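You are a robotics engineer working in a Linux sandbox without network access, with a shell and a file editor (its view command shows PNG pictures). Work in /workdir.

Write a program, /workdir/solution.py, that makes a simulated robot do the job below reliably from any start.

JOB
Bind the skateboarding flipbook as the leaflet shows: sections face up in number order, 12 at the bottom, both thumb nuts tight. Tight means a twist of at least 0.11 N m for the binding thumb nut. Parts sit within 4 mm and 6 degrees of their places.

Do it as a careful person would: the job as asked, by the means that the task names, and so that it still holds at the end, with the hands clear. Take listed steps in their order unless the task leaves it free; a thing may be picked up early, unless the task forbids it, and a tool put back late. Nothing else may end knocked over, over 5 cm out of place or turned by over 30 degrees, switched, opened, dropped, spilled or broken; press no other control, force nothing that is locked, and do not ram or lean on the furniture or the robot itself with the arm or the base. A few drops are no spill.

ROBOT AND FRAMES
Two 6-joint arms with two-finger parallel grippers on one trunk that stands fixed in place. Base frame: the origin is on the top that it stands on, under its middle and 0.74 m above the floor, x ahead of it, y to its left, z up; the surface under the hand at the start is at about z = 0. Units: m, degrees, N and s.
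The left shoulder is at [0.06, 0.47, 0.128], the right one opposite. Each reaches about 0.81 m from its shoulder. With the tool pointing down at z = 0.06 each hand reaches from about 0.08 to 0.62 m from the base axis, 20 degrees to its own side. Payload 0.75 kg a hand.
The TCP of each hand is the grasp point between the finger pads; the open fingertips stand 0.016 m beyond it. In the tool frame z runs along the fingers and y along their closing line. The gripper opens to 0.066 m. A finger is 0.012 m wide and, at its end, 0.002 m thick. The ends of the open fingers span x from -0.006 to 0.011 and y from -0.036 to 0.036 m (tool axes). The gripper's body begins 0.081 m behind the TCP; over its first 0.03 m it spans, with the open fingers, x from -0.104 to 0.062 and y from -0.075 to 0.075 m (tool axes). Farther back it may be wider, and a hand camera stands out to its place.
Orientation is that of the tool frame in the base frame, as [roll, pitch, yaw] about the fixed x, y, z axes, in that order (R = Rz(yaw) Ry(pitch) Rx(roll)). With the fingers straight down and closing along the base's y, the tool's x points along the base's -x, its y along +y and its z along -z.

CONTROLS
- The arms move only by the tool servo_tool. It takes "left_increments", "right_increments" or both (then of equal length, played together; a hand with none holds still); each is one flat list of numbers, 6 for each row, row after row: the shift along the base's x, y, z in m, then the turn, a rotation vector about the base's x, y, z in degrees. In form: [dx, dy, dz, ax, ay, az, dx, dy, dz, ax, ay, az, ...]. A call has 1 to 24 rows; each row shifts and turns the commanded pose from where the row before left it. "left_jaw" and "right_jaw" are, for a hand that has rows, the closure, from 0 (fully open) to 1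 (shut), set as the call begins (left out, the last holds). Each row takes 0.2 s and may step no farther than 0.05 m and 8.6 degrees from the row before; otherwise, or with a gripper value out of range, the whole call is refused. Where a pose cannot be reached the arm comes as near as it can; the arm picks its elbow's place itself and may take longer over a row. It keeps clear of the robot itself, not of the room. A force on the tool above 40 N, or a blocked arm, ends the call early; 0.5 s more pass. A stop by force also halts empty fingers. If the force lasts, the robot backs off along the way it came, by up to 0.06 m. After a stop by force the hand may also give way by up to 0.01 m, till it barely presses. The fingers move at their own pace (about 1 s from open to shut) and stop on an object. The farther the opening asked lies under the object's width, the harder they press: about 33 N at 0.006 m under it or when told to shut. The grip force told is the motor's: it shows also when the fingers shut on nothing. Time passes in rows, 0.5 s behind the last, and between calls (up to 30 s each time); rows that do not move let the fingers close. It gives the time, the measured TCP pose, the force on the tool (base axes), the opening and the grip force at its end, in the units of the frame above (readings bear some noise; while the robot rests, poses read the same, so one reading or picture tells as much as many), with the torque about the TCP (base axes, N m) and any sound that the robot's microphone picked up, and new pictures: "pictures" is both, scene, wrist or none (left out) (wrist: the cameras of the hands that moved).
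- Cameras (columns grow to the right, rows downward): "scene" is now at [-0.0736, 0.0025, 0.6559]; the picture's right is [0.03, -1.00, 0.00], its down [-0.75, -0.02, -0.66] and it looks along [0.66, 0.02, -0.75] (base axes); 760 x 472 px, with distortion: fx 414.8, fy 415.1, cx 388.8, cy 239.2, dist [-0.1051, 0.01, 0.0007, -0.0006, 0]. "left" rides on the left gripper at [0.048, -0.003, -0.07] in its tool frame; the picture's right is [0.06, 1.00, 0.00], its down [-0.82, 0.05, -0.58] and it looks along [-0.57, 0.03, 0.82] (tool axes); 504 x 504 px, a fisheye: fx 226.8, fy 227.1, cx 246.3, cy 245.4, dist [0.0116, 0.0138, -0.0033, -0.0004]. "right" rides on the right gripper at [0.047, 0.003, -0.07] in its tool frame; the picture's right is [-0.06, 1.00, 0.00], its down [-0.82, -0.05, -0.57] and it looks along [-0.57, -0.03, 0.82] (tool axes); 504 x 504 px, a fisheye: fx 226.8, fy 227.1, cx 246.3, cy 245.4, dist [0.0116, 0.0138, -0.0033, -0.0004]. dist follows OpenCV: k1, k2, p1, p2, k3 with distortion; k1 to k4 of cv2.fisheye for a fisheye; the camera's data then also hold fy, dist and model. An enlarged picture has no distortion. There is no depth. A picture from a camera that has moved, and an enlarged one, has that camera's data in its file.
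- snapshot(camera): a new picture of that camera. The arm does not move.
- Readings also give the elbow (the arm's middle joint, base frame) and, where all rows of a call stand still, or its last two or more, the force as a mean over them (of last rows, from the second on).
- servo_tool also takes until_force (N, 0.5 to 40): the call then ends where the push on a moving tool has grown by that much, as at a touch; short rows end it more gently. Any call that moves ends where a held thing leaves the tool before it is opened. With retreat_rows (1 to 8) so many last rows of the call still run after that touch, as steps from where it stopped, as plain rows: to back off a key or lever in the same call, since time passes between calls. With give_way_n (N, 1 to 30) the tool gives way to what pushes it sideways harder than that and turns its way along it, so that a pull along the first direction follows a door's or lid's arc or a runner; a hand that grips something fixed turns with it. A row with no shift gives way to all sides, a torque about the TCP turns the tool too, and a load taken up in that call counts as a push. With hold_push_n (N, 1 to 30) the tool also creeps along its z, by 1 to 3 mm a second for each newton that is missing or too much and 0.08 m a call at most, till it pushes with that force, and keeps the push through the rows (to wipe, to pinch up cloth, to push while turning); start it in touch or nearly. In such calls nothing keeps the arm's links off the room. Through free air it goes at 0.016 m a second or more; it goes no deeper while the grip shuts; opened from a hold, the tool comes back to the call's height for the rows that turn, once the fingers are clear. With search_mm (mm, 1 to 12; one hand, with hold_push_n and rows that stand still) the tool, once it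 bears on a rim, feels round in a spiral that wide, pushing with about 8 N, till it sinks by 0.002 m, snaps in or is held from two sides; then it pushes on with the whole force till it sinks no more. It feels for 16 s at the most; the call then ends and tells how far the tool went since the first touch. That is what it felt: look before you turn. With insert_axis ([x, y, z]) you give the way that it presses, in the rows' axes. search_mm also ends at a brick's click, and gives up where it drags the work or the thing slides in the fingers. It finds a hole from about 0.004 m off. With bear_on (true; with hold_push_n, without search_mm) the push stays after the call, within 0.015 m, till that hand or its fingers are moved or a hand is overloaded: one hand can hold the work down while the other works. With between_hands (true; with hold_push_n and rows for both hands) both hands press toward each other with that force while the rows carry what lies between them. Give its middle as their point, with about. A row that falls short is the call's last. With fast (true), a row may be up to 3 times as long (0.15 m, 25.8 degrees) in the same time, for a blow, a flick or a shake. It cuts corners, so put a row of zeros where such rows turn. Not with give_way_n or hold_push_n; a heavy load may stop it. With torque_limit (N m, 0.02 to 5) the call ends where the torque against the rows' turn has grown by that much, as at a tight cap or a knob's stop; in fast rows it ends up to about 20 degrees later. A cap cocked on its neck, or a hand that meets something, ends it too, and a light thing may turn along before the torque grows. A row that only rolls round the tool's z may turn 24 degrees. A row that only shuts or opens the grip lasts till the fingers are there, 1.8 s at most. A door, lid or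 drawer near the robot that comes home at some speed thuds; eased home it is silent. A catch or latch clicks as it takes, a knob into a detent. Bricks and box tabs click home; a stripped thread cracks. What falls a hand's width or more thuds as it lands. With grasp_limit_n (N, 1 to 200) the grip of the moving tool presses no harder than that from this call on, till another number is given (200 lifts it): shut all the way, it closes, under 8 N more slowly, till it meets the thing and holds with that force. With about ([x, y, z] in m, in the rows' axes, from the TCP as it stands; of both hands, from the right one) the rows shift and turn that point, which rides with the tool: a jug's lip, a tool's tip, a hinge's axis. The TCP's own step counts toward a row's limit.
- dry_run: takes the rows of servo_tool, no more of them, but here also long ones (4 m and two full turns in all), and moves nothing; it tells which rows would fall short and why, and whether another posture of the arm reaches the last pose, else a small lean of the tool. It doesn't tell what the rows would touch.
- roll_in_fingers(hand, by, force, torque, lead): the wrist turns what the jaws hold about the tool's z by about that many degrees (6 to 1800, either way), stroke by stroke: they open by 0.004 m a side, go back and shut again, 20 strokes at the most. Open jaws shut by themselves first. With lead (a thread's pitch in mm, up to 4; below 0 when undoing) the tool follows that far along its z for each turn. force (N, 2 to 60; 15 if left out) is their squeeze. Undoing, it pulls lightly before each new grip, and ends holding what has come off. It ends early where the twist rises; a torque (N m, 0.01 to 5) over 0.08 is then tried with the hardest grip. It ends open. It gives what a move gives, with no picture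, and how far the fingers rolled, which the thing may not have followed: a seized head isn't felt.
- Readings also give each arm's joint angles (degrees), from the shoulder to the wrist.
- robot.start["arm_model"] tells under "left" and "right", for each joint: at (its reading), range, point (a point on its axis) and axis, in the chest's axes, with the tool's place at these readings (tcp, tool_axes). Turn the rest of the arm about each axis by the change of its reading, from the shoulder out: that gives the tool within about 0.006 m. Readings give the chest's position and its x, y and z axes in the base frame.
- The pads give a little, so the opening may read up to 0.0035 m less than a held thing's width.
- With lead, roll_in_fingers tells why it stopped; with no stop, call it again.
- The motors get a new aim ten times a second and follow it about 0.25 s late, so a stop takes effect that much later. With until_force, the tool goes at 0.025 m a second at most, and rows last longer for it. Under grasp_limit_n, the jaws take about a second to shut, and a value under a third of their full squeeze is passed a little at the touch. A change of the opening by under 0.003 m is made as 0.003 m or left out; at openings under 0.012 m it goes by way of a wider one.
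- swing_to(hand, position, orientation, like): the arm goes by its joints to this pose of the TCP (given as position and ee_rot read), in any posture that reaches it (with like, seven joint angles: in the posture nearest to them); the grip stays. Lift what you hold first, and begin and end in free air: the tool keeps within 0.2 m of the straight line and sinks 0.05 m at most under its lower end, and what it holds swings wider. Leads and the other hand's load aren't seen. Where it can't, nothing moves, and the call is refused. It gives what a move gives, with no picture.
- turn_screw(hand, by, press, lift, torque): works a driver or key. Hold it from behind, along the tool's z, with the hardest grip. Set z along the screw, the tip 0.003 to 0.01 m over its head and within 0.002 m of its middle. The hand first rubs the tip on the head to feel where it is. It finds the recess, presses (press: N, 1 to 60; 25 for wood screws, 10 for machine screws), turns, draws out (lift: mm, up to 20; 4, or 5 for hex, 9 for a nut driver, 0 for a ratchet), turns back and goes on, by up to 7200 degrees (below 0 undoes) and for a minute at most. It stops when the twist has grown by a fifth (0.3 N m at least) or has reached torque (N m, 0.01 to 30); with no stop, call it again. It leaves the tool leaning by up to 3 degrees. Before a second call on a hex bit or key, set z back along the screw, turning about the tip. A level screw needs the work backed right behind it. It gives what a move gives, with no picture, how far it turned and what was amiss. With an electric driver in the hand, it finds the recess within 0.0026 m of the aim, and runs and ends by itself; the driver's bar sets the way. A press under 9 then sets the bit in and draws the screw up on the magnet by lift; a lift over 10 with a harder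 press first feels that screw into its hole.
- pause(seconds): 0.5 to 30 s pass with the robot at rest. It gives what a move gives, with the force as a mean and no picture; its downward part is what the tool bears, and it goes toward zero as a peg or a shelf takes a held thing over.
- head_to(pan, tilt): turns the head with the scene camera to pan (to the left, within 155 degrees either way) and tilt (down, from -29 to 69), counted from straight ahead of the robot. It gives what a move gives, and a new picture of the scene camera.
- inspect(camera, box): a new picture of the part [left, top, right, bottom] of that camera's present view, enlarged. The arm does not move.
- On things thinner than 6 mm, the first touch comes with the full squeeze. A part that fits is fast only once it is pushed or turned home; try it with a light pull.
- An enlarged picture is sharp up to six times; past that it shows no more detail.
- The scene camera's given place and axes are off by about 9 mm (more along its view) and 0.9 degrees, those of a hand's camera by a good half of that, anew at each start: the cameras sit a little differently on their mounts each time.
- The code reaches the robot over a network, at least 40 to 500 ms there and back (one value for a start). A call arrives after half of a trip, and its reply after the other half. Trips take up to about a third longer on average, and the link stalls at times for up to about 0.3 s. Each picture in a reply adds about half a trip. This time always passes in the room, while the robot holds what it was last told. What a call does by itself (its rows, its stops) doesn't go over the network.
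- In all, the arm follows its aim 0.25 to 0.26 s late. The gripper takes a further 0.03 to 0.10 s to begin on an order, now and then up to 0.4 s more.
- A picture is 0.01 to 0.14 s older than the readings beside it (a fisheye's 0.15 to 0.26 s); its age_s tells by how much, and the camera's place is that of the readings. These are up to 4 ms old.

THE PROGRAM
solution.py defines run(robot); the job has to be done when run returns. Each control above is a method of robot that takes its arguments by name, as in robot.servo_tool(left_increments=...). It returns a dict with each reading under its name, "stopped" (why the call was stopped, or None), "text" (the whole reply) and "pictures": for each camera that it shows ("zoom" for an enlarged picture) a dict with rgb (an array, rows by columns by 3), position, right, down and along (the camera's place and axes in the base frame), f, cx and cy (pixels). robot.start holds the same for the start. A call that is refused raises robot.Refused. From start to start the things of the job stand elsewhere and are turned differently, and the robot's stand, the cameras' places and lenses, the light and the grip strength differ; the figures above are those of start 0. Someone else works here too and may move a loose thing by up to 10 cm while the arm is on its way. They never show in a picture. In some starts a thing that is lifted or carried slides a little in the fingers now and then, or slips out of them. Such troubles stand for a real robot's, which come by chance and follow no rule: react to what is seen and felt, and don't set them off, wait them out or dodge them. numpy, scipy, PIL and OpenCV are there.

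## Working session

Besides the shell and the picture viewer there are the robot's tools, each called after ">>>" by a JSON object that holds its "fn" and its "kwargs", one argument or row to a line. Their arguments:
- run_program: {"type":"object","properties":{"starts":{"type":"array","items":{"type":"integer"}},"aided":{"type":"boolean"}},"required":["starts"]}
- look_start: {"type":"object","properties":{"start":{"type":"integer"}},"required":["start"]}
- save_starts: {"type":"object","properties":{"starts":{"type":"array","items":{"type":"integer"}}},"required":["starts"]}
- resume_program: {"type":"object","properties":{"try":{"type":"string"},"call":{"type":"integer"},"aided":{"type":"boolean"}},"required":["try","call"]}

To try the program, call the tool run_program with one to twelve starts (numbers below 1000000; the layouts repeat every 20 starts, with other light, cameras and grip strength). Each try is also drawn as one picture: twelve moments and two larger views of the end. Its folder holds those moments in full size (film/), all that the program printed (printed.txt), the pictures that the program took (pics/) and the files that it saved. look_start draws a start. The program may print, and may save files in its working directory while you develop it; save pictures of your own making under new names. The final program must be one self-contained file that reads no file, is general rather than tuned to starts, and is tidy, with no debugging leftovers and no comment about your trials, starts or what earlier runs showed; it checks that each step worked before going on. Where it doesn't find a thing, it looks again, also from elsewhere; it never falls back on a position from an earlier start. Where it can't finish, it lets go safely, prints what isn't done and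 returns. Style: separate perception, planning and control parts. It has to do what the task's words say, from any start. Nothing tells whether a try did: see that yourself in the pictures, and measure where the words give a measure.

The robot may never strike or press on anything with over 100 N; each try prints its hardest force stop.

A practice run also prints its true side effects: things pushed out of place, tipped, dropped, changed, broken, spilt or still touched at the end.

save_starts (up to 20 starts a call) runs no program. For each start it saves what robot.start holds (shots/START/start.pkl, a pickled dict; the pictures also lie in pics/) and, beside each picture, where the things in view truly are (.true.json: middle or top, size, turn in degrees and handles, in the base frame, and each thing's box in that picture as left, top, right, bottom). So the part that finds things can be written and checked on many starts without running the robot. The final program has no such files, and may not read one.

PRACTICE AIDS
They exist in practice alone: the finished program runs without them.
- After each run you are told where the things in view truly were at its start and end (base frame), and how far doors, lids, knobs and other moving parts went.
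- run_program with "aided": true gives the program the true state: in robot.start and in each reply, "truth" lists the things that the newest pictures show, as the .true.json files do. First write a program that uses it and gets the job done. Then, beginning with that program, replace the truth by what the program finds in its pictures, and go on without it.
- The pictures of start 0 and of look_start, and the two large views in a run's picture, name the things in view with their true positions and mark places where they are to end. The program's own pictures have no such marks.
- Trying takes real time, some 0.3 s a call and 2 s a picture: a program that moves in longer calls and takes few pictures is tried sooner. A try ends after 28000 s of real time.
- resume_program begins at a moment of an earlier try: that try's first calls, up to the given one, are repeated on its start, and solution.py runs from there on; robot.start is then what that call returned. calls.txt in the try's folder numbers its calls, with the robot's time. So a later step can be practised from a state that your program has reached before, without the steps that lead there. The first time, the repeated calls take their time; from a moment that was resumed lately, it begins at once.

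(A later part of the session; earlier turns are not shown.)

```bash
cd /workdir; cat src/g_plan.py src/g2_arms.py src/dev.py src/x2.py; cat ev.sh mkres.sh devall.py
```

```text
# ---------------------------------------------------------------- planning

LEAN = 20  # degrees by which the fingers point away from their own shoulder
FINGER_END = np.array([[11, 0, 16], [-6, 0, 16]]) * MM  # its corners in the tool frame
NUT_GRIP = 7 * MM  # of an upright tool over a nut's top
STROKE = 240  # degrees that a nut is turned in one grip
CARRY_HEIGHT = 100 * MM
JIG_FLOOR, JIG_RIM = 25 * MM, 31 * MM
CALIBRATION_VIEWS = (  # ahead of and outward from the mat's middle, height, lean, yaw
    (0, 0.3, 0.09, 20, 0), (0, 0.25, 0.14, 20, 0), (0.09, 0.19, 0.11, 25, 0), (-0.09, 0.25, 0.13, 10, -60),
    (-0.09, 0.2, 0.1, 0, 0), (-0.07, 0.1, 0.13, 0, 0), (-0.07, 0.1, 0.13, 20, 0))


def attitude(hand, lean, yaw=0.0):
    """Fingers down and closing along x, with the camera on the side away from the shoulder."""
    s = hand.chain.sign
    return turn(Z * yaw) @ turn(X * s * lean) @ np.array([[0, s, 0], [s, 0, 0], [0, 0, -1.0]])


def parking_pose(hand):
    return Pose([0.28, -0.36 * hand.chain.sign, 0.22], attitude(hand, 10))


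def calibration_poses(hand, middle):
    out = -hand.chain.sign
    return [Pose([middle[0] + ahead, middle[1] + out * aside, z], attitude(hand, lean, yaw * out))
            for ahead, aside, z, lean, yaw in CALIBRATION_VIEWS]


def finger_height(tool):
    return tool.outer(FINGER_END)[:, 2].min()


def at_height(tool, height):
    return tool.moved(Z * (height - finger_height(tool)))


def aloft(tool):
    return at_height(tool, max(finger_height(tool), CARRY_HEIGHT))


def way_between(grip, release):
    return [aloft(grip), grip, aloft(grip), aloft(release), release]


def grip_pose(hand, part, lean=LEAN, depth=6 * MM):
    """The tool pose that takes a flat part by its long edges, in line with its holes.

    The middle of the fingers' ends lies so deep under the part's top."""
    axes = attitude(hand, lean)
    return part @ Pose(-Z * depth - axes @ (FINGER_END.mean(0) + X * MM), axes)


def viewing_pose(hand, lean, part):
    return aloft(grip_pose(hand, part, lean))


def reach_to_spare(hand, poses):
    return min(hand.chain.margin(pose) for pose in poses + [aloft(pose) for pose in poses])


def part_grips(hands, part, goal, best_lean=LEAN):
    """Hands and leans that reach both a part and its goal, best first."""
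    merits = {}
    for hand, lean in product(hands, range(-20, 31, 10)):
        spare = reach_to_spare(hand, [grip_pose(hand, pose, lean) for pose in (part, goal)])
        if spare > -3:
            merits[hand, lean] = min(spare, 8) - 0.1 * abs(lean - best_lean) - 5 * np.linalg.norm(part.p - hand.chain.shoulder)
    return sorted(merits, key=merits.get, reverse=True)


def stray_grips(hands, part, obstacles):
    """Hands with the tool poses that take a stray part, which may be tilted, and lay it on its pad; best first.

    Where something lies close under the part, the fingers take it by the top of its edges."""
    shape, choices = part.shape, []
    for along in np.linspace(-1, 1, 9) * (shape.length / 2 - 5 * MM):
        station = Pose(shape.middle + Y * along)
        spot = part.pose @ station
        underside = spot.outer(grid([-PART_WIDTH / 2, PART_WIDTH / 2], 0, -shape.thickness))[:, 2].min()
        higher = obstacles[obstacles[:, 2] > underside - 3 * MM]
        fingers = spot.outer(grid([-34, -28, 28, 34], [-5, 0, 5], 0) * MM)
        room = (aside(fingers[:, None] - higher) - 0.5 * (higher[:, 2] - underside).clip(0)).min()
        lying = level([*spot.p[:2], underside + shape.thickness], spot.yaw)
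        for hand, lean in part_grips(hands, lying, part.home @ station, 0)[:2]:
            grip = at_height(grip_pose(hand, lying, lean), underside - np.clip(room - 2 * MM, 0, 2 * MM))
            release = part.home.moved(Z * MM) @ station @ lying.inverse() @ grip
            merit = min(room, 6 * MM) - 0.04 * abs(along) - 0.03 * MM * abs(lean)
            choices.append((merit, hand, grip, release))
    return [choice[1:] for choice in sorted(choices, key=lambda choice: -choice[0])]


def nut_grip_pose(top, axes):
    return Pose(top - Z * 4.5 * MM - axes[:, 2] * (NUT_GRIP + 4.5 * MM), axes)


def footprint(pose, shape, border):
    """Points that cover a part's place and a border round it."""
    half = np.array([PART_WIDTH, shape.length]) / 2 + border
    return pose.outer(shape.middle + grid(*[np.linspace(-h, h, int(h / MM)) for h in half], 0))


def nut_grips(hands, nut, post, obstacles):
    """Hands and tool axes that take a nut to a post with room for the fingers, best first."""
    choices = []
    for hand, lean, yaw in product(hands, (0, 10, 20, 30), range(-165, 181, 15)):
        axes = attitude(hand, lean, yaw)
        spare = reach_to_spare(hand, [nut_grip_pose(top, axes) for top in (nut, post + Z * (NUT_HEIGHT + 10 * MM))])
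        fingers = nut + np.outer([-30, -18, 18, 30], axes[:, 1]) * MM
        room = aside(fingers[:, None] - obstacles).min() / MM
        if spare > -3:
            choices.append((min(spare, 15) + 2 * min(room, 20) - 0.4 * lean - 0.02 * abs(yaw), hand, axes))
    return [choice[1:] for choice in sorted(choices, key=lambda choice: -choice[0])]


def driving_pose(hand, top):
    """The upright tool pose round a nut, wound back for a stroke."""
    q = hand.chain.joints(nut_grip_pose(top + Z * 2 * MM, attitude(hand, 0)))
    q[5] = -hand.chain.sign * STROKE / 2
    return hand.chain.tool(q)


# ---------------------------------------------------------------- control: taking, laying down, screwing

PRESS = np.array([0, 0.55, 0.3, 0, 0, 0])  # joint leads that bear straight down with some newtons
EASE = -0.8 * SHOULDER  # takes back the lead with which the hand has come down
NUT_OPENING = 28 * MM
NUT_WIDTH = 2 * NUT_RADIUS - 1.5 * MM  # as the opening reads
SEATED_TWIST, AIMED_TWIST, PROVING_TWIST = 0.06, 0.145, 0.125  # N m beyond the twist of free running


class Arms:
    """Both hands, of which one at a time works over the mat."""

    def __init__(self, robot):
        self.hands = [Hand(robot, "left"), Hand(robot, "right")]
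        self.busy = set(self.hands)
        self.origins = {}  # the tool pose in which each hand last took something

    @staticmethod
    def rise(hand):
        """Goes up to carrying height, slowly at first."""
        if finger_height(hand.pose) < CARRY_HEIGHT - 20 * MM:
            hand.travel(hand.pose.moved(Z * 15 * MM), step=6 * MM, rest=0)
        if finger_height(hand.pose) < CARRY_HEIGHT - 5 * MM:
            hand.travel(aloft(hand.pose), rest=0)
        hand.regain_aim()

    def park(self, but=None):
        for hand in self.hands:
            if hand in self.busy and hand is not but:
                self.rise(hand)
                hand.travel(parking_pose(hand))
        self.busy = {but}

    def hover(self, hand, pose, **options):
        """Takes a hand across at carrying height and down to a pose."""
        self.park(but=hand)
        self.rise(hand)
        hand.travel(aloft(pose), pose, rest=2, **options)

    def choose(self, choices, poses_of, skip=0):
        """The best choice (a hand first) whose poses the robot lets that hand go through, but for so many."""
        possible = []
        for choice in choices:
            self.park(but=choice[0])
            if choice[0].can_reach(poses_of(*choice)):
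                possible.append(choice)
            if len(possible) > skip:
                break
        if not possible:
            raise Unfinished("a thing lies out of reach")
        return possible[skip % len(possible)]

    def take(self, hand, thing, grip, width, force):
        """Sinks round a thing from just above it, grips and lifts it. Returns whether that worked."""
        gap = hand.sink(grip) if aside(hand.miss(grip)) < 2.5 * MM else np.inf
        log("down", hand.miss(grip) / UNITS)
        if gap > 2.5 * MM:
            return False
        hand.hold(6, opening=0, grasp_limit_n=force)
        if abs(hand.opening - width) > 3 * MM:
            log("MISGRIP", hand.opening)
            return False
        hand.held, hand.held_width, self.origins[hand] = hand.pose.inverse() @ thing, hand.opening, hand.pose
        fault("lift", hand)  # dev
        return not hand.travel(aloft(grip), rest=2)

    def let_go(self, hand, opening, tool=None):
        """Lays down what a hand may hold, in this tool pose or where it was taken; opens and rises."""
        try:
            if hand.held_width:
                tool = tool or self.origins[hand]
                self.hover(hand, tool.moved(Z * 30 * MM))
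                hand.settle(tool.moved(Z * 10 * MM), 1.2 * MM)
                hand.sink(tool, 0)
        except Slipped:
            log("SLIPPED while laying down")
        hand.hold(4, opening=opening)
        self.rise(hand)


class NutDriver:
    """Turns a nut down its post, stroke by stroke, with an upright hand that bears on it."""

    def __init__(self, hand):
        self.hand, self.free_twists, self.drift = hand, [], np.zeros(3)
        self.seated, self.stops = False, 0  # stops: strokes in a row that ended on a tight nut

    def surround(self, grip):
        """Sinks round the nut. Returns whether the fingers are well placed."""
        hand = self.hand
        aimed = grip.moved(self.drift)
        gap = hand.close_in(aimed.moved(Z * 11 * MM), aimed, 0.7 * MM, 0)
        hand.play([hand.aim + EASE] * 2)
        miss = hand.miss(grip)[:3]
        if gap < np.inf:
            self.drift[:2] += 0.3 * miss[:2].clip(-MM, MM)
        log("around", watch.n, miss / MM, [n for n in watch.nuts if n[0][2] > .05][:2], tr("spine bar"))
        return aside(miss) < 1.6 * MM and abs(miss[2]) < 2 * MM

    def turn(self, lowest):
        """Turns the gripped nut for one stroke, or till it is tight. Returns whether it is."""
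        hand, turned, twists, zs = self.hand, 0, [], []
        aimed, tight = PROVING_TWIST if self.stops else AIMED_TWIST, False
        while turned < STROKE and not tight:
            step = 5 if self.seated else 24
            turned += step
            if hand.spin(step) or finger_height(hand.pose) < lowest:
                log("  TOO LOW or halted")
                break
            zs.append((finger_height(hand.pose) - lowest) / MM)  # dev
            twist = hand.twist - (np.median(self.free_twists) if len(self.free_twists) > 4 else 0.04)
            if self.seated:
                twists.append(twist)
                slipping = len(twists) > 14 and np.mean(twists[-6:]) > PROVING_TWIST
                tight = slipping or (len(twists) > 2 and np.mean(twists[-3:]) > aimed)
                self.seated = len(twists) < 6 or np.mean(twists[-3:]) > 0.6 * SEATED_TWIST
            else:
                self.free_twists.append(hand.twist)
                self.seated, twists = twist > SEATED_TWIST, []
        log("  turned", turned, tight, np.round(twists, 2), np.round(self.free_twists[-10:], 2), "z", np.round(zs[:1] + zs[-1:], 1), hand.reply[hand.side + "_contact_force"])
        return tight

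    def stroke(self, top):
        """Grips the nut with this top, turns it, lets go and comes up."""
        hand = self.hand
        grip = driving_pose(hand, top)
        if self.surround(grip):
            hand.hold(2, opening=0, grasp_limit_n=200)
            if abs(hand.opening - NUT_WIDTH) < 2.5 * MM and not hand.play([hand.aim - EASE + PRESS] * 2):
                self.stops = self.stops + 1 if self.turn(top[2] - NUT_HEIGHT + 1.5 * MM) else 0
            if hand.aim_known:
                hand.play([hand.aim - PRESS] * 2)
            hand.hold(2, opening=NUT_OPENING)
        hand.travel(at_height(hand.pose, top[2] + 12 * MM), step=7 * MM)
        hand.regain_aim()
        hand.travel(at_height(grip, top[2] + 12 * MM), step=0.046)


import pickle
np.set_printoptions(precision=2,suppress=True,linewidth=170)
KEEP=[]
LOG=[]
def log(*a): LOG.append(' '.join(str(x) for x in a))
def keep(name,cam,/,**k):
    import copy
    c=copy.copy(cam); c.rgb=c.rgb.astype(np.uint8)
    d={a:((b.p,b.R) if isinstance(b,Pose) else b) for a,b in c.__dict__.items()}
    KEEP.append((name,d,{a:((b.p,b.R) if isinstance(b,Pose) else b) for a,b in k.items()}))
def dump():
    pickle.dump(KEEP,open('keep.pkl','wb')); pickle.dump(PLANT,open('plant.pkl','wb')); open('states.txt','w').write(repr(STATES)); open('log.txt','w').write('\n'.join(LOG)+'\n')
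def undump(f):
    out=[]
    for name,d,k in pickle.load(open(f,'rb')):
        fix=lambda d:{a:(Pose(*b) if isinstance(b,tuple) and len(b)==2 and np.shape(b[1])==(3,3) else b) for a,b in d.items()}
        c=Camera.__new__(Camera); c.__dict__=fix(d); c.rgb=c.rgb.astype(np.float32); out.append((name,c,fix(k)))
    return out
UNITS=np.array([MM,MM,MM,1,1,1])
WORDS='one two three four five six seven eight nine ten eleven twelve'.split()
SEEN={}; KEYS=set()
def short(n):
    return 'section %d'%(WORDS.index(n.split()[-1])+1) if n.startswith('card section') else n
def watch(robot):
    for name in ('servo_tool','snapshot','inspect','head_to','pause','swing_to','dry_run'):
        def wrap(f,name=name):
            def g(**k):
                r=f(**k); watch.n+=1; watch.clock=r.get('clock',watch.clock)
                for l in r.get('text','').split('\n'):
                    if any(w in l.lower() for w in ('sound','heard','thud','crack','click','microph')) or ('short' in l and name!='dry_run'): log('SOUND',watch.n,l[:200])
                if r.get('stopped'): log('STOPPED',watch.n,r['stopped'])
                nuts=[]; moved=[]
                for t in r.get('truth') or []:
                    n=short(t['name'])
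                    if 'nut' in n: nuts.append(t); continue
                    o=SEEN.get(n)
                    if o is not None and n!=watch.held and np.linalg.norm(np.array(o['centre'])-t['centre'])>.0035: moved.append((n,o['centre'],t['centre'],t['yaw'],t['tilt']))
                    SEEN[n]=t
                if moved: log('MOVED',watch.n,len(moved),*moved[0])
                for t in nuts:
                    c=np.array(t['centre'])
                    if c[2]<.03 and all(np.linalg.norm(c-k)>.004 for k in watch.spots): watch.spots.append(c); log('NUTAT',watch.n,t['centre'],t['tilt'])
                if nuts: watch.nuts=[(t['centre'],t['yaw'],t['tilt']) for t in nuts]
                return r
            return g
        setattr(robot,name,wrap(getattr(robot,name)))
    watch.n=0; watch.spots=[]; watch.held=None; watch.clock=0; watch.nuts=[]
def tr(name):
    t=SEEN.get(name); return t and (t['centre'],t['yaw'],t['tilt'])
PLANT=[]; STATES={}; FAULTS=[]
def plant(h,aims):
    if aims is not None: PLANT.append(dict(side=h.side,aim0=h.aim.copy(),q0=h.q.copy(),aims=np.array(aims),known=h.aim_known,t0=watch.clock))
    else: PLANT[-1].update(q=h.q.copy(),t=watch.clock,n=watch.n,force=h.reply[h.side+'_contact_force'],opening=h.opening)
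def fault(where,hand):
    if FAULTS and FAULTS[0][0]==where:
        f=FAULTS.pop(0); log('FAULT',f)
        if len(f)>1: hand.travel(aloft(hand.pose).moved(np.array(f[1])*MM,f[2]),rest=2)
        w=hand.held_width; hand.hold(2,opening=min(w+.011,.066)); hand.hold(3,opening=.01); hand.held_width=w; hand.hold()
def save_state(arms,s,f):
    P=lambda p:(p.p.tolist(),p.R.tolist())
    STATES[watch.n]=dict(jig=P(s.jig),nuts=[list(map(float,n)) for n in s.nuts],corr=P(s.head.correction),top=s.stack_top,pads=s.pads[::37].round(4).tolist(),bare=len(f.bare),
      loose=[(p.name,P(p.home),P(p.pose)) for p in s.loose],
      hands=[dict(errors=h.chain.errors.tolist(),aim=h.aim.tolist(),sags=[(a.round(2).tolist(),c.round(2).tolist()) for a,c in h.sags],told=P(h.told_mount),mount=P(h.mount),posts=P(s.posts[h])) for h in arms.hands])
    log('STATE',watch.n)
def resume(robot):
    d=STATE; watch(robot); arms=Arms(robot); s=Scene(robot,arms); f=Fastener(arms,s); f.bare=f.bare[2-d['bare']:]
    s.jig=Pose(*d['jig']); s.nuts=[np.array(n) for n in d['nuts']]; s.head.correction=Pose(*d['corr']); s.stack_top=d['top']; s.pads=np.array(d['pads'])
    s.loose=s.loose[len(s.loose)-len(d['loose']):]
    for p,(n,a,b) in zip(s.loose,d['loose']): p.home,p.pose=Pose(*a),Pose(*b)
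    for h,e in zip(arms.hands,d['hands']):
        h.chain=Chain(h.side,e['errors']); h.sags=[(np.array(a),np.array(c)) for a,c in e['sags']]
        h.look(); h.told_mount=Pose(*e['told']); h.mount=Pose(*e['mount']); s.posts[h]=Pose(*e['posts'])
    return arms,s,Stacker(arms,s),f
def run(robot):
    import traceback
    watch(robot)
    arms = Arms(robot); scene = Scene(robot, arms); stacker = Stacker(arms, scene); fastener = Fastener(arms, scene)
    rng=np.random.default_rng(int(robot.start['left_position'][0]*1e4)+int(robot.start['right_position'][2]*1e4))
    f=None
    try:
        scene.survey()
        for hand in arms.hands: scene.calibrate(hand)
        hit={int(rng.integers(1,11)):int(rng.choice([3,4,4,5,5])),int(rng.integers(12,14)):int(rng.integers(1,6))}
        for i in range(14):
            part=scene.loose[0]; way=(scene.jig.p-part.pose.p)*[1,1,0]/MM; f=None
            if i in hit: f=[("lift",),("carry",),("carry",way*.3,[0,0,0]),("carry",way*rng.uniform(.5,.9),[0,0,0]),("beside",),("over",)][hit[i]]
            FAULTS[:]=[f] if f else []
            save_state(arms, scene, fastener)
            t=watch.n
            stacker.stack(part)
            if f or watch.n-t>55: print(part.name,f and f[0],hit.get(i),'ok',watch.n-t)
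        for i in range(2):
            way=(scene.jig.p-scene.nuts[0])*[1,1,0]/MM
            k=int(rng.integers(0,3)); f=[("nut carry",),("nut carry",way*rng.uniform(.2,.8),[0,0,0]),("nut beside",)][k] if i==1 else None
            FAULTS[:]=[f] if f else []
            save_state(arms, scene, fastener); t=watch.n
            fastener.fasten(); print('nut',f and k,'ok',watch.n-t)
    except Exception as e:
        print('FAIL',f,repr(e)); log(traceback.format_exc())
    dump()
    arms.park()
#!/bin/bash
# ev.sh run start [n]: events after the last FAULT
awk '/^FAULT/{buf=""} {buf=buf $0 "\n"} END{printf "%s",buf}' runs/$1_start$2/log.txt | grep -vE "^  (warmth|number|lying|held|tips|File|  )|^Trace|^card|^posts" | awk '/sought/{if(p)next; p=1; print; next} {p=0; print}' | head -${3:-14} | cut -c1-170
#!/bin/bash
# mkres.sh rundir call experiment
cd /workdir; python -c "print('STATE='+repr(eval(open('runs/$1/states.txt').read())[$2]))" > src/state.py; ./mk.sh state.py $3
exec(''.join(open('/workdir/src/'+f).read() for f in ('a_geometry.py','b_kinematics.py','c_control.py','d_edges.py','e_survey.py','f_close.py','g_plan.py','g2_arms.py','h_job.py','dev.py')))
from mos import mos
def log(*a): print(*a)
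def bgr(c,name=''):
    im=np.ascontiguousarray(np.clip(c.rgb[...,::-1],0,255).astype(np.uint8)); cv2.putText(im,name,(3,16),0,.55,(0,0,255),1); return im
```

```bash
cd /workdir; cat src/e_survey.py
```

```text
# ---------------------------------------------------------------- perception: finding things

MAT_TOP, PAD_TOP = 9 * MM, 17 * MM  # the parts are laid out on low pads on the mat
MAT_COLOUR = np.array([95.0, 130, 115])
DIGIT_STROKES = {  # pen strokes of the printed digits in mm: right, down
    "0": [[0, 3, -2, 4.5, -2.7, 8.2, -2, 12, 0, 13.4, 2, 12, 2.7, 8.2, 2, 4.5, 0, 3]],
    "1": [[-2.3, 6.9, 1.4, 3, 1.4, 13.4]],
    "2": [[-2.5, 4, 0, 2.9, 2, 4, 2.1, 6.5, -3, 13.1, 3, 13.1]],
    "3": [[-2.6, 4.1, 0, 2.9, 2.1, 4.2, 1.8, 6.9, -0.6, 7.8, 2.2, 8.5, 2.7, 11.2, 0.2, 13.2, -2.6, 12]],
    "4": [[-1.2, 3, -2, 9.5, 1.8, 9.5], [1.9, 6.5, 1.9, 13.4]],
    "5": [[2.4, 3.4, -2.2, 3, -2.2, 7.2, 0.9, 7, 2.8, 9.4, 2, 12.2, 0, 13.2, -2.6, 11.9]],
    "6": [[0.9, 3, -1.4, 6.5, -2.2, 10.6, -1.5, 12.8, 0.2, 13.4, 2.2, 11.5, 1.8, 9, 0, 8.2, -2, 9]],
    "7": [[-3.5, 3, 1.4, 4, 0.9, 13.5], [-1.8, 7.2, 3.4, 7.2]],
    "8": [[0, 3, -2.4, 4.5, -1.8, 6.8, 2, 9.5, 2.2, 12.2, 0, 13.5, -2.4, 12, -2, 9.5, 1.8, 6.8, 2.2, 4.5, 0, 3]],
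    "9": [[1.8, 7.4, -0.5, 8.2, -2.2, 6.4, -1.8, 3.8, 0.5, 3, 1.9, 3.9, 1.9, 13.5]],
}
NUMBERS = range(1, 13)


def disc(diameter):
    return cv2.getStructuringElement(cv2.MORPH_ELLIPSE, (int(diameter) | 1,) * 2)


def blobs(mask, speck, gap):
    """Outlines of a mask's patches, with gaps and specks under these sizes in pixels removed."""
    mask = cv2.morphologyEx(mask.astype(np.uint8), cv2.MORPH_CLOSE, disc(gap))
    outlines = cv2.findContours(mask, cv2.RETR_EXTERNAL, cv2.CHAIN_APPROX_NONE)[0]
    cv2.drawContours(mask, outlines, -1, 1, cv2.FILLED)
    mask = cv2.morphologyEx(mask, cv2.MORPH_OPEN, disc(speck))
    return cv2.findContours(mask, cv2.RETR_EXTERNAL, cv2.CHAIN_APPROX_NONE)[0]


def mat_balance(colours):
    """The channel gains that give the mat, the greenest thing in view, its colour in plain light."""
    colours = colours[colours[..., 1] > 40]
    greenness = colours[:, 1] / colours[:, 0]
    return MAT_COLOUR / np.median(colours[greenness > 0.9 * np.percentile(greenness, 94)], 0)


class TopView:
    """A picture laid flat on a level plane, one pixel to a millimetre, and sorted by colour."""

    HEIGHT = PAD_TOP + 3 * MM

    def __init__(self, camera, centre, half):
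        self.camera, self.corner = camera, np.array([*(centre[:2] - np.array(half)), self.HEIGHT])
        xs, ys = (np.arange(0, 2 * h, MM) for h in half)
        rgb, seen = camera.flatten(level(self.corner), xs, ys)
        seen &= ~hidden_by_gripper(camera, self.corner + np.stack(np.broadcast_arrays(xs[:, None], ys, 0.0), -1))
        rgb = cv2.GaussianBlur(rgb, (0, 0), 0.8) + 4
        red, green, blue = np.moveaxis(rgb * mat_balance(rgb[seen]), -1, 0)
        mat = seen & (green > 1.17 * red) & (green > 40) & (rgb[..., 0] < 215)
        self.on_mat = np.zeros(mat.shape, np.uint8)
        wide = np.argwhere(cv2.morphologyEx(mat.astype(np.uint8), cv2.MORPH_OPEN, disc(9)))
        if len(wide):
            cv2.fillConvexPoly(self.on_mat, np.int32(cv2.boxPoints(cv2.minAreaRect(np.int32(wide[:, ::-1])))), 1)
        other = seen & ~mat
        warmth, yellowness = (red - blue) / (red + blue), (green - blue) / (green + blue)
        self.masks = {
            "white": other & (warmth < 0.1) & (green > 135),
            "brown": other & (warmth > 0.13) & (yellowness < 0.3) & (red > 1.08 * green),
            "black": seen & (green < 1.24 * red) & (np.abs(warmth) < 0.11) & (green < 95),
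            "brass": other & (yellowness > 0.24) & (red < 1.33 * green),
        }

    def place(self, pixel):
        return self.corner + np.array([pixel[1], pixel[0], 0]) * MM

    def rectangles(self, colour, speck=9):
        """Middle, yaw of the long side from the base's y, length and width of each patch."""
        found = []
        for outline in blobs(self.masks[colour] & self.on_mat, speck, 3):
            middle, (across, down), angle = cv2.minAreaRect(outline)
            yaw = -angle if across > down else 90 - angle
            found.append((self.place(middle), (yaw + 90) % 180 - 90, max(across, down) * MM, min(across, down) * MM))
        return found

    def parts(self, shape):
        """Rough poses of the patches that have a part's colour and size."""
        size = np.sort([shape.length, PART_WIDTH])[::-1]
        found = []
        for middle, yaw, *sides in self.rectangles(shape.colour):
            if (np.abs(sides - size) < 0.14 * size + 5 * MM).all():
                yaw = yaw if shape.length > PART_WIDTH else yaw % 180 - 90
                found.append(level(middle, yaw) @ Pose(-shape.middle))
        return found

    def strays(self, shape, known, count):
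        """Poses in which a part would best explain its colour outside the known outlines, best first."""
        mask = self.masks[shape.colour]
        weight = np.where(mask, 1, -1).astype(np.float32)
        for corners in known:
            flat = self.camera.on_plane(self.camera.project(corners), self.HEIGHT) - self.corner
            inside = cv2.fillConvexPoly(np.zeros_like(self.on_mat), np.int32(flat[:, 1::-1] / MM), 1)
            weight[mask & (inside > 0)] = 0
        yaws, places, scores = np.arange(-90, 90, 5), grid(*[around(70, 1)] * 2, 0) * MM, []
        for yaw in yaws:
            beyond = (np.abs(level(0 * Z, yaw).inner(places))[:, :2] - [PART_WIDTH / 2, shape.length / 2]).max(1).reshape(141, 141).T
            face, border = np.float32(beyond < 0), np.float32((beyond > 3 * MM) & (beyond < 9 * MM))
            scores.append(cv2.filter2D(weight, -1, face / face.sum()) - cv2.filter2D(weight.clip(0), -1, border / border.sum()))
        near_mat = cv2.dilate(self.on_mat, np.ones((101, 201)), anchor=(100, 0))  # but not behind it, by the leaflet
        best, found = (np.max(scores, 0) - 0.4 * (self.on_mat == 0)) * near_mat, []
        while len(found) < count and best.max() > 0.15:
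            row, column = np.unravel_index(best.argmax(), best.shape)
            yaw = yaws[np.argmax([score[row, column] for score in scores])]
            found.append(level(self.place((column, row)), yaw) @ Pose(-shape.middle))
            log("  stray", best.max(), found[-1].p, yaw)
            cv2.circle(best, (int(column), int(row)), 50, 0, cv2.FILLED)
        return found

    def nuts(self):
        found = []
        for outline in blobs(self.masks["brass"] & self.on_mat, 11, 5):
            middle, radius = cv2.minEnclosingCircle(outline)
            if 6 < radius < 17:
                found.append(self.place(middle))
        return found

    def jig(self):
        """The jig's middle and yaw, or None."""
        for middle, yaw, length, width in self.rectangles("brown", 25):
            if 108 * MM < length < 140 * MM and 68 * MM < width < 100 * MM:
                return level(middle, yaw)
        return None


def spine_ahead(camera, pose, shape):
    """The pose of an outline, turned round if its holes show at the other end."""
    other = shape.turned_round(pose)

    def holes(pose):
        ring = np.array([X, Y, -X, -Y])
        inner, outer = (camera.colours(camera.project(pose.outer(HOLES[:, None] + ring * radius))) @ shape.tint
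                        for radius in (1 * MM, 6 * MM))
        return np.median(outer - inner)

    return other if shape is not BAR and holes(other) > holes(pose) else pose


def number_template(number):
    picture = np.zeros((128, 160), np.float32)
    digits = str(number)
    for place, digit in enumerate(digits):
        for stroke in DIGIT_STROKES[digit]:
            points = np.reshape(stroke, (-1, 2)) + [10 + 6.4 * (place - (len(digits) - 1) / 2), 0]
            cv2.polylines(picture, [np.int32(points * 8)], False, 1.0, 11)
    return cv2.GaussianBlur(cv2.resize(picture, None, fx=0.25, fy=0.25, interpolation=cv2.INTER_AREA), (0, 0), 0.7)[2:]


def read_number(camera, pose):
    """How well the print on a section matches each of the numbers."""
    rgb, _ = camera.flatten(pose, np.arange(28, 10, -0.5) * MM, np.arange(-73, -97, -0.5) * MM)
    shade = rgb[..., 0] / (np.percentile(rgb[:, :40, 0], 75) + 1)
    ink = np.float32(np.clip(0.95 - shade, 0, None))
    ink[:3], ink[:, 40:] = 0, 0
    return np.array([cv2.matchTemplate(ink, number_template(n), cv2.TM_CCOEFF_NORMED).max() for n in NUMBERS])


class Head:
    """The scene camera, which looks over the whole mat."""

    SEEMING_TOP = PAD_TOP - 2 * MM  # their shaded sides make the sections seem smaller, and so lower
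    WAYS = ((0, 55), (14, 51), (-14, 51), (0, 62))

    def __init__(self, robot):
        self.robot, self.correction, self.wide = robot, Pose(), None

    def camera(self, picture):
        camera = Camera(picture)
        camera.pose = camera.given @ self.correction
        return camera

    def top_view(self):
        return TopView(self.wide, [0.36, 0], (0.3, 0.56))

    def overviews(self):
        """The table from one way of looking after the other."""
        for pan, tilt in self.WAYS:
            self.wide = self.camera(self.robot.head_to(pan=pan, tilt=tilt)["pictures"]["scene"])
            keep("overview", self.wide)
            yield self.top_view()

    def look_closely(self, point):
        half = np.array([1, 0.62]) * max(63, self.wide.f[0] * 0.085 / np.linalg.norm(point - self.wide.pose.p))
        middle = np.clip(self.wide.project(point), half, self.wide.rgb.shape[1::-1] - half)
        box = np.r_[middle - half, middle + half].tolist()
        return self.camera(self.robot.inspect(camera="scene", box=box)["pictures"]["zoom"])

    @staticmethod
    def measure(camera, pose, shape, height_spread):
        edges = shape.outline(pose.inner(camera.pose.p))
        pose, _ = fit_outline(camera, pose, edges, shape.tint, [15, 15, height_spread, 0.02, 0.02, 3], (20, 12, 6, 3, 3))
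        return spine_ahead(camera, level(pose.p, pose.yaw), shape)

    def straighten(self, cameras, poses):
        """Corrects the camera's height and tilt so that these sections come to lie on their pads."""
        points = np.array([self.measure(c, p, SECTION, 15).outer(SECTION.middle) for c, p in zip(cameras, poses)])
        middle = points.mean(0)
        terms = np.c_[np.ones(len(points)), points[:, :2] - middle[:2]]
        height, rise_x, rise_y = least_squares(lambda x: (terms @ x - points[:, 2]) / MM, [middle[2], 0, 0], loss="soft_l1").x
        plane = Pose([*middle[:2], height], turn(np.degrees([rise_y, -rise_x, 0])))
        change = Pose([*middle[:2], self.SEEMING_TOP]) @ plane.inverse()
        self.correction = self.wide.given.inverse() @ change @ self.wide.pose
        for camera in cameras + [self.wide]:
            camera.pose = camera.given @ self.correction
        return self.top_view()
```

```bash
cd /workdir; ./ev.sh 032 76 40; echo ----; grep -nE "^(==|STATE|FAULT|SLIPPED|NUTAT|nuts|TWIST|STOPPED|SOUND|MISGRIP)" runs/032_start74/log.txt | tail -22 | cut -c1-200
```

```text
FAULT ('nut carry', array([-22.54, -20.16,   0.  ]), [0, 0, 0])
NUTAT 987 [0.273, 0.126, 0.016] 180
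SLIPPED 989 [([0.273, 0.126, 0.016], 125.0, 180), ([0.241, 0.093, 0.068], -84.0, 0)]
nuts [[256.34 128.74  22.  ]]
== nut left [ 0. -1.  0.] 992 1502.3
  nut 0.59 [255.55 130.76  18.13] [-0.04  0.29] [-6.08  0.94 40.28]
nuts [[255.96 127.13  22.  ]]
== nut left [ 0.   -0.98  0.17] 1001 1510.6
  nut 0.52 [255.62 129.05  20.17] [-0.02  0.33] [-10.55  -0.72  37.94]
nuts [[255.57 128.07  22.  ]]
== nut left [0. 1. 0.] 1009 1520.1
  nut 0.69 [255.29 125.39  17.45] [ 0.03 -0.4 ] [ 0.09 -1.87 42.94]
  nut 0.62 [255.36 127.31  20.14] [ 0.03 -0.25] [ 1.8   0.61 17.12]
nuts [[255.26 128.16  22.  ]]
== nut left [ 0.   -0.98  0.17] 1023 1539.9
  nut 0.72 [255.71 129.08  21.21] [-0.05  0.53] [-8.21 -1.51 36.74]
  nut 0.57 [255.4  128.75  20.49] [-0.04  0.25] [-2.46  0.37 22.85]
nuts [[255.54 128.22  22.  ]]
== nut left [0.   0.98 0.17] 1039 1562.5
  nut 0.64 [255.29 127.37  21.52] [-0.04 -0.38] [-5.97  0.64 37.19]
nuts [[254.93 127.03  22.  ]]
<run_path>.Unfinished: no nut could be set on a post

----
362:STOPPED 622 stopped in row 6 (left hand): the held thing left the tool; the commanded pose is now the measured one
363:NUTAT 622 [0.266, 0.025, 0.016] 180
365:SLIPPED 622 [([0.266, 0.025, 0.016], -25.0, 180), ([0.286, -0.037, 0.016], 50.0, 0)]
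366:nuts [[270.45 -37.73  22.  ]
368:== nut left [-1. -0.  0.] 626 860.9
370:nuts [[271.89 -39.33  22.  ]
372:== nut right [-0.97  0.26  0.  ] 637 873.8
417:TWIST [([0.266, 0.025, 0.016], -25.0, 180), ([0.192, 0.043, 0.068], 84.0, 0)] ([0.21, 0.042, 0.06], 89.0, 180)
418:STATE 920
419:== nut left [-1. -0.  0.] 921 1272.3
421:nuts [[250.56  23.65  22.  ]]
422:== nut left [-1. -0.  0.] 929 1281.7
424:nuts [[250.72  24.39  22.  ]]
425:== nut left [ 1. -0.  0.] 937 1288.6
427:nuts [[249.96  24.46  22.  ]]
428:== nut right [-1.  0.  0.] 951 1314.3
430:nuts [[250.78  26.81  22.  ]]
431:== nut left [-0.98 -0.    0.17] 966 1332.4
437:FAULT ('nut carry',)
438:SLIPPED 981 [([0.263, 0.026, 0.016], -21.0, 180), ([0.192, 0.043, 0.068], 84.0, 0)]
439:nuts [[246.99  23.75  22.  ]]
440:== nut left [-0.98 -0.    0.17] 990 1362.9
```

```bash
cd /workdir; for s in 75 79 107; do echo "-- $s"; awk '/== nut/{p=1} p' runs/032_start$s/log.txt | grep -E "^(==|STATE|FAULT|SLIPPED|NUTAT|TWIST|STOPPED|SOUND|MISGRIP|around|  turned)" | awk '/^around/{printf "a[%s %s %s] ", $3,$4,$5; next} /turned/{printf "t%s%s ", $2, substr($3,1,1); next} {print "\n" substr($0,1,150)}' ; done
```

```text
-- 75

== nut right [0. 1. 0.] 636 836.2
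a[[ 2.09 1.14] a[[ 1.41 -0.62] a[[-0.91 0.15 -1.27]] t240F a[[-0.39 0.46 0.36]] t240F a[[ 0.78 0.9] t240F a[[-0.68 0.4 1.73]] t240F a[[ 0.28 -1.2] t240F a[[0.55 0.05 1.8] t240F a[[0.48 0.76 1.84]] t240F a[[ 0.61 0.25] t240F a[[ 0.9 -2.01] a[[-0.55 -0.72 2.09]] a[[-0.15 1.16 -1.46]] t240F a[[ 0.69 -0.38] t97T a[[-1.49 0.67 -2.51]] a[[-1.1 0.21 0.34]] t15T 
TWIST [([0.241, -0.057, 0.068], -32.0, 0), ([0.348, -0.142, 0.016], 47.0, 0)] ([0.26, -0.058, 0.06], -90.0, 0)

STATE 1029

== nut right [0. 1. 0.] 1032 1403.8

FAULT ('nut carry', array([-69.96,  65.72,   0.  ]), [0, 0, 0])

SLIPPED 1052 [([0.241, -0.057, 0.068], -32.0, 0), ([0.272, -0.08, 0.064], 49.0, 0)]

== nut right [-0.26  0.97  0.  ] 1055 1432.4
a[[ 0.74 0.41] a[[ 0.78 -1.02] a[[0.45 0.66 1.25]] t240F a[[-0.72 0.9 -3.66]] a[[ 0.17 -0.11] a[[ 1.24 -0.56] a[[-0.63 -0.19 -0.44]] t240F a[[-0.48 -0.28 -0.32]] t240F a[[ 0.44 -1.23] a[[-0.58 0.88 -2.13]] a[[ 0.46 -0.25] a[[ 0.35 0.29] t240F a[[-0.47 0.27 -2.17]] a[[ 1.11 -0.84] a[[-0.18 -1.4 0.68]] t240F a[[ 0.6 -1.19] a[[-0.71 0.54 -3.21]] a[[ 0.28 0.76] t240F a[[ 0.56 1.05] t240F a[[-0.19 0.36 -0.16]] t240F a[[-0.52 -1.27 0.33]] t240F a[[-0.29 0.39 -0.45]] t107T a[[0.43 0.42 1.33]] t25T 
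TWIST [([0.242, -0.057, 0.068], -32.0, 0), ([0.279, -0.058, 0.068], 53.0, 0)] ([0.26, -0.058, 0.06], -90.0, 0)
-- 79

== nut right [-0.87  0.5   0.  ] 763 994.5
a[[ 1.27 -0.82] t240F a[[-0.16 2.42 -3.51]] a[[ 0.21 0.58] t240F a[[0.33 0.39 0.31]] t240F a[[ 1.16 -0.32] t240F a[[-0.61 -0.73 -0.74]] t240F a[[ 0.88 -0.12] t240F a[[-0.32 0.19 0.84]] t240F a[[-0.84 1.24 -3.47]] a[[-0.28 2.64 -1.01]] a[[-0.8 1.05 -1.71]] t240F a[[ 1.21 -0.2] t236T a[[ 0.27 2.21] a[[ 0.65 0.43] t20T 
TWIST [([0.241, 0.043, 0.068], 103.0, 0), ([0.344, -0.056, 0.016], -109.0, 0)] ([0.259, 0.042, 0.06], -90.0, 0)

STATE 1118

== nut right [-0.5   0.87  0.  ] 1121 1499.3

FAULT ('nut carry', array([-66.81,  75.55,   0.  ]), [0, 0, 0])

SLIPPED 1138 [([0.241, 0.043, 0.068], 103.0, 0), ([0.276, 0.018, 0.064], -111.0, 0)]

== nut left [ 0. -1.  0.] 1142 1529.2
a[[ 0.81 2.12] a[[ 0.59 0.8] t240F a[[0.77 1.08 0.4] t240F a[[ 0.48 -0.95] t240F a[[ 1.13 -0.01] t240F a[[-0.42 -0.04 0.32]] t240F a[[-0.29 0.23 -2.77]] a[[ 0.39 -0.29] t240F a[[-0.46 -0.98 -0.4] t246F a[[-0.12 0.38 0.59]] t240F a[[-0.49 -0.78 0.67]] t240F a[[-0.04 -0.8 -2.74]] a[[-0.29 0.39 -0.36]] t45T a[[-0.77 0.51 -2.51]] a[[ 0.4 -0.68] t15T 
TWIST [([0.241, 0.043, 0.068], 104.0, 0), ([0.278, 0.043, 0.068], -110.0, 0)] ([0.259, 0.042, 0.06], -90.0, 0)
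-- 107

== nut right [-0.87  0.5   0.  ] 600 789.8
a[[ 0.93 0.56] t240F a[[ 0.49 0.72] t240F a[[ 1.01 -0.31] t246F a[[-0.02 -0.7 -0.79]] t240F a[[ 0.19 0.5] t240F a[[ 0.66 -0.1] t240F a[[0.07 1.24 0.11]] t240F a[[ 0.62 -0.15] t240F a[[ 0.03 -0.07] t242F a[[ 0.44 -0.7] t25T a[[ 0.54 -0.64] t35T 
TWIST [([0.294, 0.019, 0.016], 139.0, 0), ([0.191, 0.043, 0.068], 172.0, 0)] ([0.209, 0.042, 0.06], -89.0, 0)

STATE 911

== nut left [-0.5  -0.87  0.  ] 912 1209.1

FAULT ('nut carry',)

SLIPPED 936 [([0.294, 0.022, 0.016], 128.0, 0), ([0.191, 0.043, 0.068], 172.0, 0)]

== nut left [-0.5  -0.87  0.  ] 939 1243.7

NUTAT 948 [0.293, 0.023, 0.016] 0
a[[0.53 0.64 0.38]] t240F a[[-0.11 -0.88 -0.04]] t240F a[[ 1.73 1.45] a[[-0.18 0.09 -0.9] t246F a[[ 0.84 -1.07] t240F a[[ 0.79 0.5] t240F a[[ 0.49 -0.49] t246F a[[0.38 0.18 0.62]] t240F a[[-0.77 0.06 0.54]] t240F a[[ 0.43 0.35] t240F a[[-0.08 -0.54 -0.14]] t20T a[[ 0.17 1.09] t25T 
TWIST [([0.228, 0.043, 0.068], 143.0, 0), ([0.191, 0.043, 0.068], 172.0, 0)] ([0.209, 0.043, 0.06], -89.0, 0)
```

```bash
cd /workdir; cat o13.py; for s in 60 72 73 74 75 76 77 78 79 107 138 162; do grep -E "^SEEK spine|^SEEK front" -A3 runs/032_start$s/log.txt | grep -E "SEEK|sought" | awk '/sought/{if(p)next; p=1; print; next} {p=0; print}' | head -4 | sed "s/^/$s /" | cut -c1-150; done
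```

```text
exec(open('devall.py').read())
import glob,time,sys
L=[]
def log(*a): L.append(a)
for r in sorted(glob.glob(sys.argv[1]))[int(sys.argv[2])::2]:
    K=[k for k in undump(r+'/keep.pkl') if k[0]=='seek'] if '60' not in r else []
    for n,c,k in K[:7]:
        nm=k['name']; sh=COVER if 'cover' in nm else BAR if 'bar' in nm else SECTION
        part=Part(nm,sh,int(nm.split()[-1]) if sh is SECTION else None)
        L.clear(); t=time.process_time()
        p=seek_lying(c,k['guess'],part,k['heights']); T=k['truth']
        ag=[a[1] for a in L if 'sought' in a[0]]; w=[a[1] for a in L if 'warmth' in a[0]]
        print(r[-2:],nm[-2:],len(ag),ag[-1],w[-1],'dz %.1f'%(p.outer(sh.middle)[2]/MM-T[0][2]*1e3-1.25) if p else None,'tilt %.0f/%d'%(p.tilt,T[2]) if p else T,'yaw %.0f'%(p.yaw-90-T[1]) if p else '',round(time.process_time()-t))
72 SEEK spine bar [267.9  -12.02  84.4 ] 0 ([0.259, -0.008, 0.059], -89.0, 0)
72   sought 0.63 [269.47 -12.22  60.25] 1.0 5.1
73 SEEK spine bar [401.48   9.78 110.65] 1 ([0.408, -0.017, 0.011], 105.0, 180)
73   sought 0.54 [397.99  -5.85  22.82] -1.4 13.1
73 SEEK spine bar [395. -11.  20.] 15 ([0.408, -0.017, 0.011], 105.0, 180)
73   sought 0.82 [399.03 -11.73  13.79] 15.8 8.5
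74 SEEK spine bar [211.68  46.23 109.08] 0 ([0.235, 0.117, 0.011], 120.0, 180)
74   sought 0.37 [197.37  42.01  72.31] -0.7 9.4
74 SEEK spine bar [215. 113.  20.] 30 ([0.235, 0.117, 0.011], 120.0, 180)
74   sought 0.97 [219.04 117.84  17.41] -150.4 4.4
75 SEEK spine bar [267.4  -64.04  82.33] -1 ([0.261, -0.058, 0.059], -90.0, 0)
75   sought 0.84 [268.48 -64.55  61.28] -0.9 10.9
76 SEEK front cover [426.95  54.92 110.9 ] 0 ([0.442, 0.052, 0.018], -90.0, 0)
76   sought 1.0 [425.24  54.73  18.81] 0.4 0.1
77 SEEK spine bar [406.53  93.93 109.37] -1 ([0.414, 0.105, 0.019], -82.0, 0)
77   sought 0.88 [410.76  92.72  23.2 ] -171.8 10.8
77 SEEK spine bar [407.83  92.93  21.  ] 0 ([0.411, 0.105, 0.019], 90.0, 0)
77   sought 0.85 [409.21  93.67  23.5 ] -179.1 6.2
78 SEEK spine bar [311.27 -85.78  82.26] 0 ([0.313, -0.08, 0.059], -90.0, 0)
78   sought 0.78 [311.11 -85.25  67.45] 179.9 3.4
79 SEEK front cover [255.21  -5.73  82.14] 1 ([0.26, 0.0, 0.056], -90.0, 0)
79   sought 0.71 [256.01  -6.24  58.03] 0.7 0.6
107 SEEK front cover [213.75 -24.27  79.56] 0 ([0.212, -0.021, 0.056], -91.0, 0)
107   sought 0.93 [214.87 -24.6   56.02] -0.4 1.2
107 SEEK front cover [217.69 -27.81 105.02] -1 ([0.209, -0.029, 0.056], -93.0, 0)
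107   sought 0.87 [212.09 -32.13  56.87] -3.0 0.6
162 SEEK spine bar [299.29  43.99  83.95] 0 ([0.31, 0.042, 0.059], -89.0, 0)
162   sought 0.79 [296.91  43.52  64.79] 0.4 14.8
162 SEEK spine bar [396.43  54.86  21.  ] 0 ([0.411, 0.052, 0.023], -89.0, 10)
162   sought 0.76 [399.81  51.65  27.71] 1.4 15.3
```

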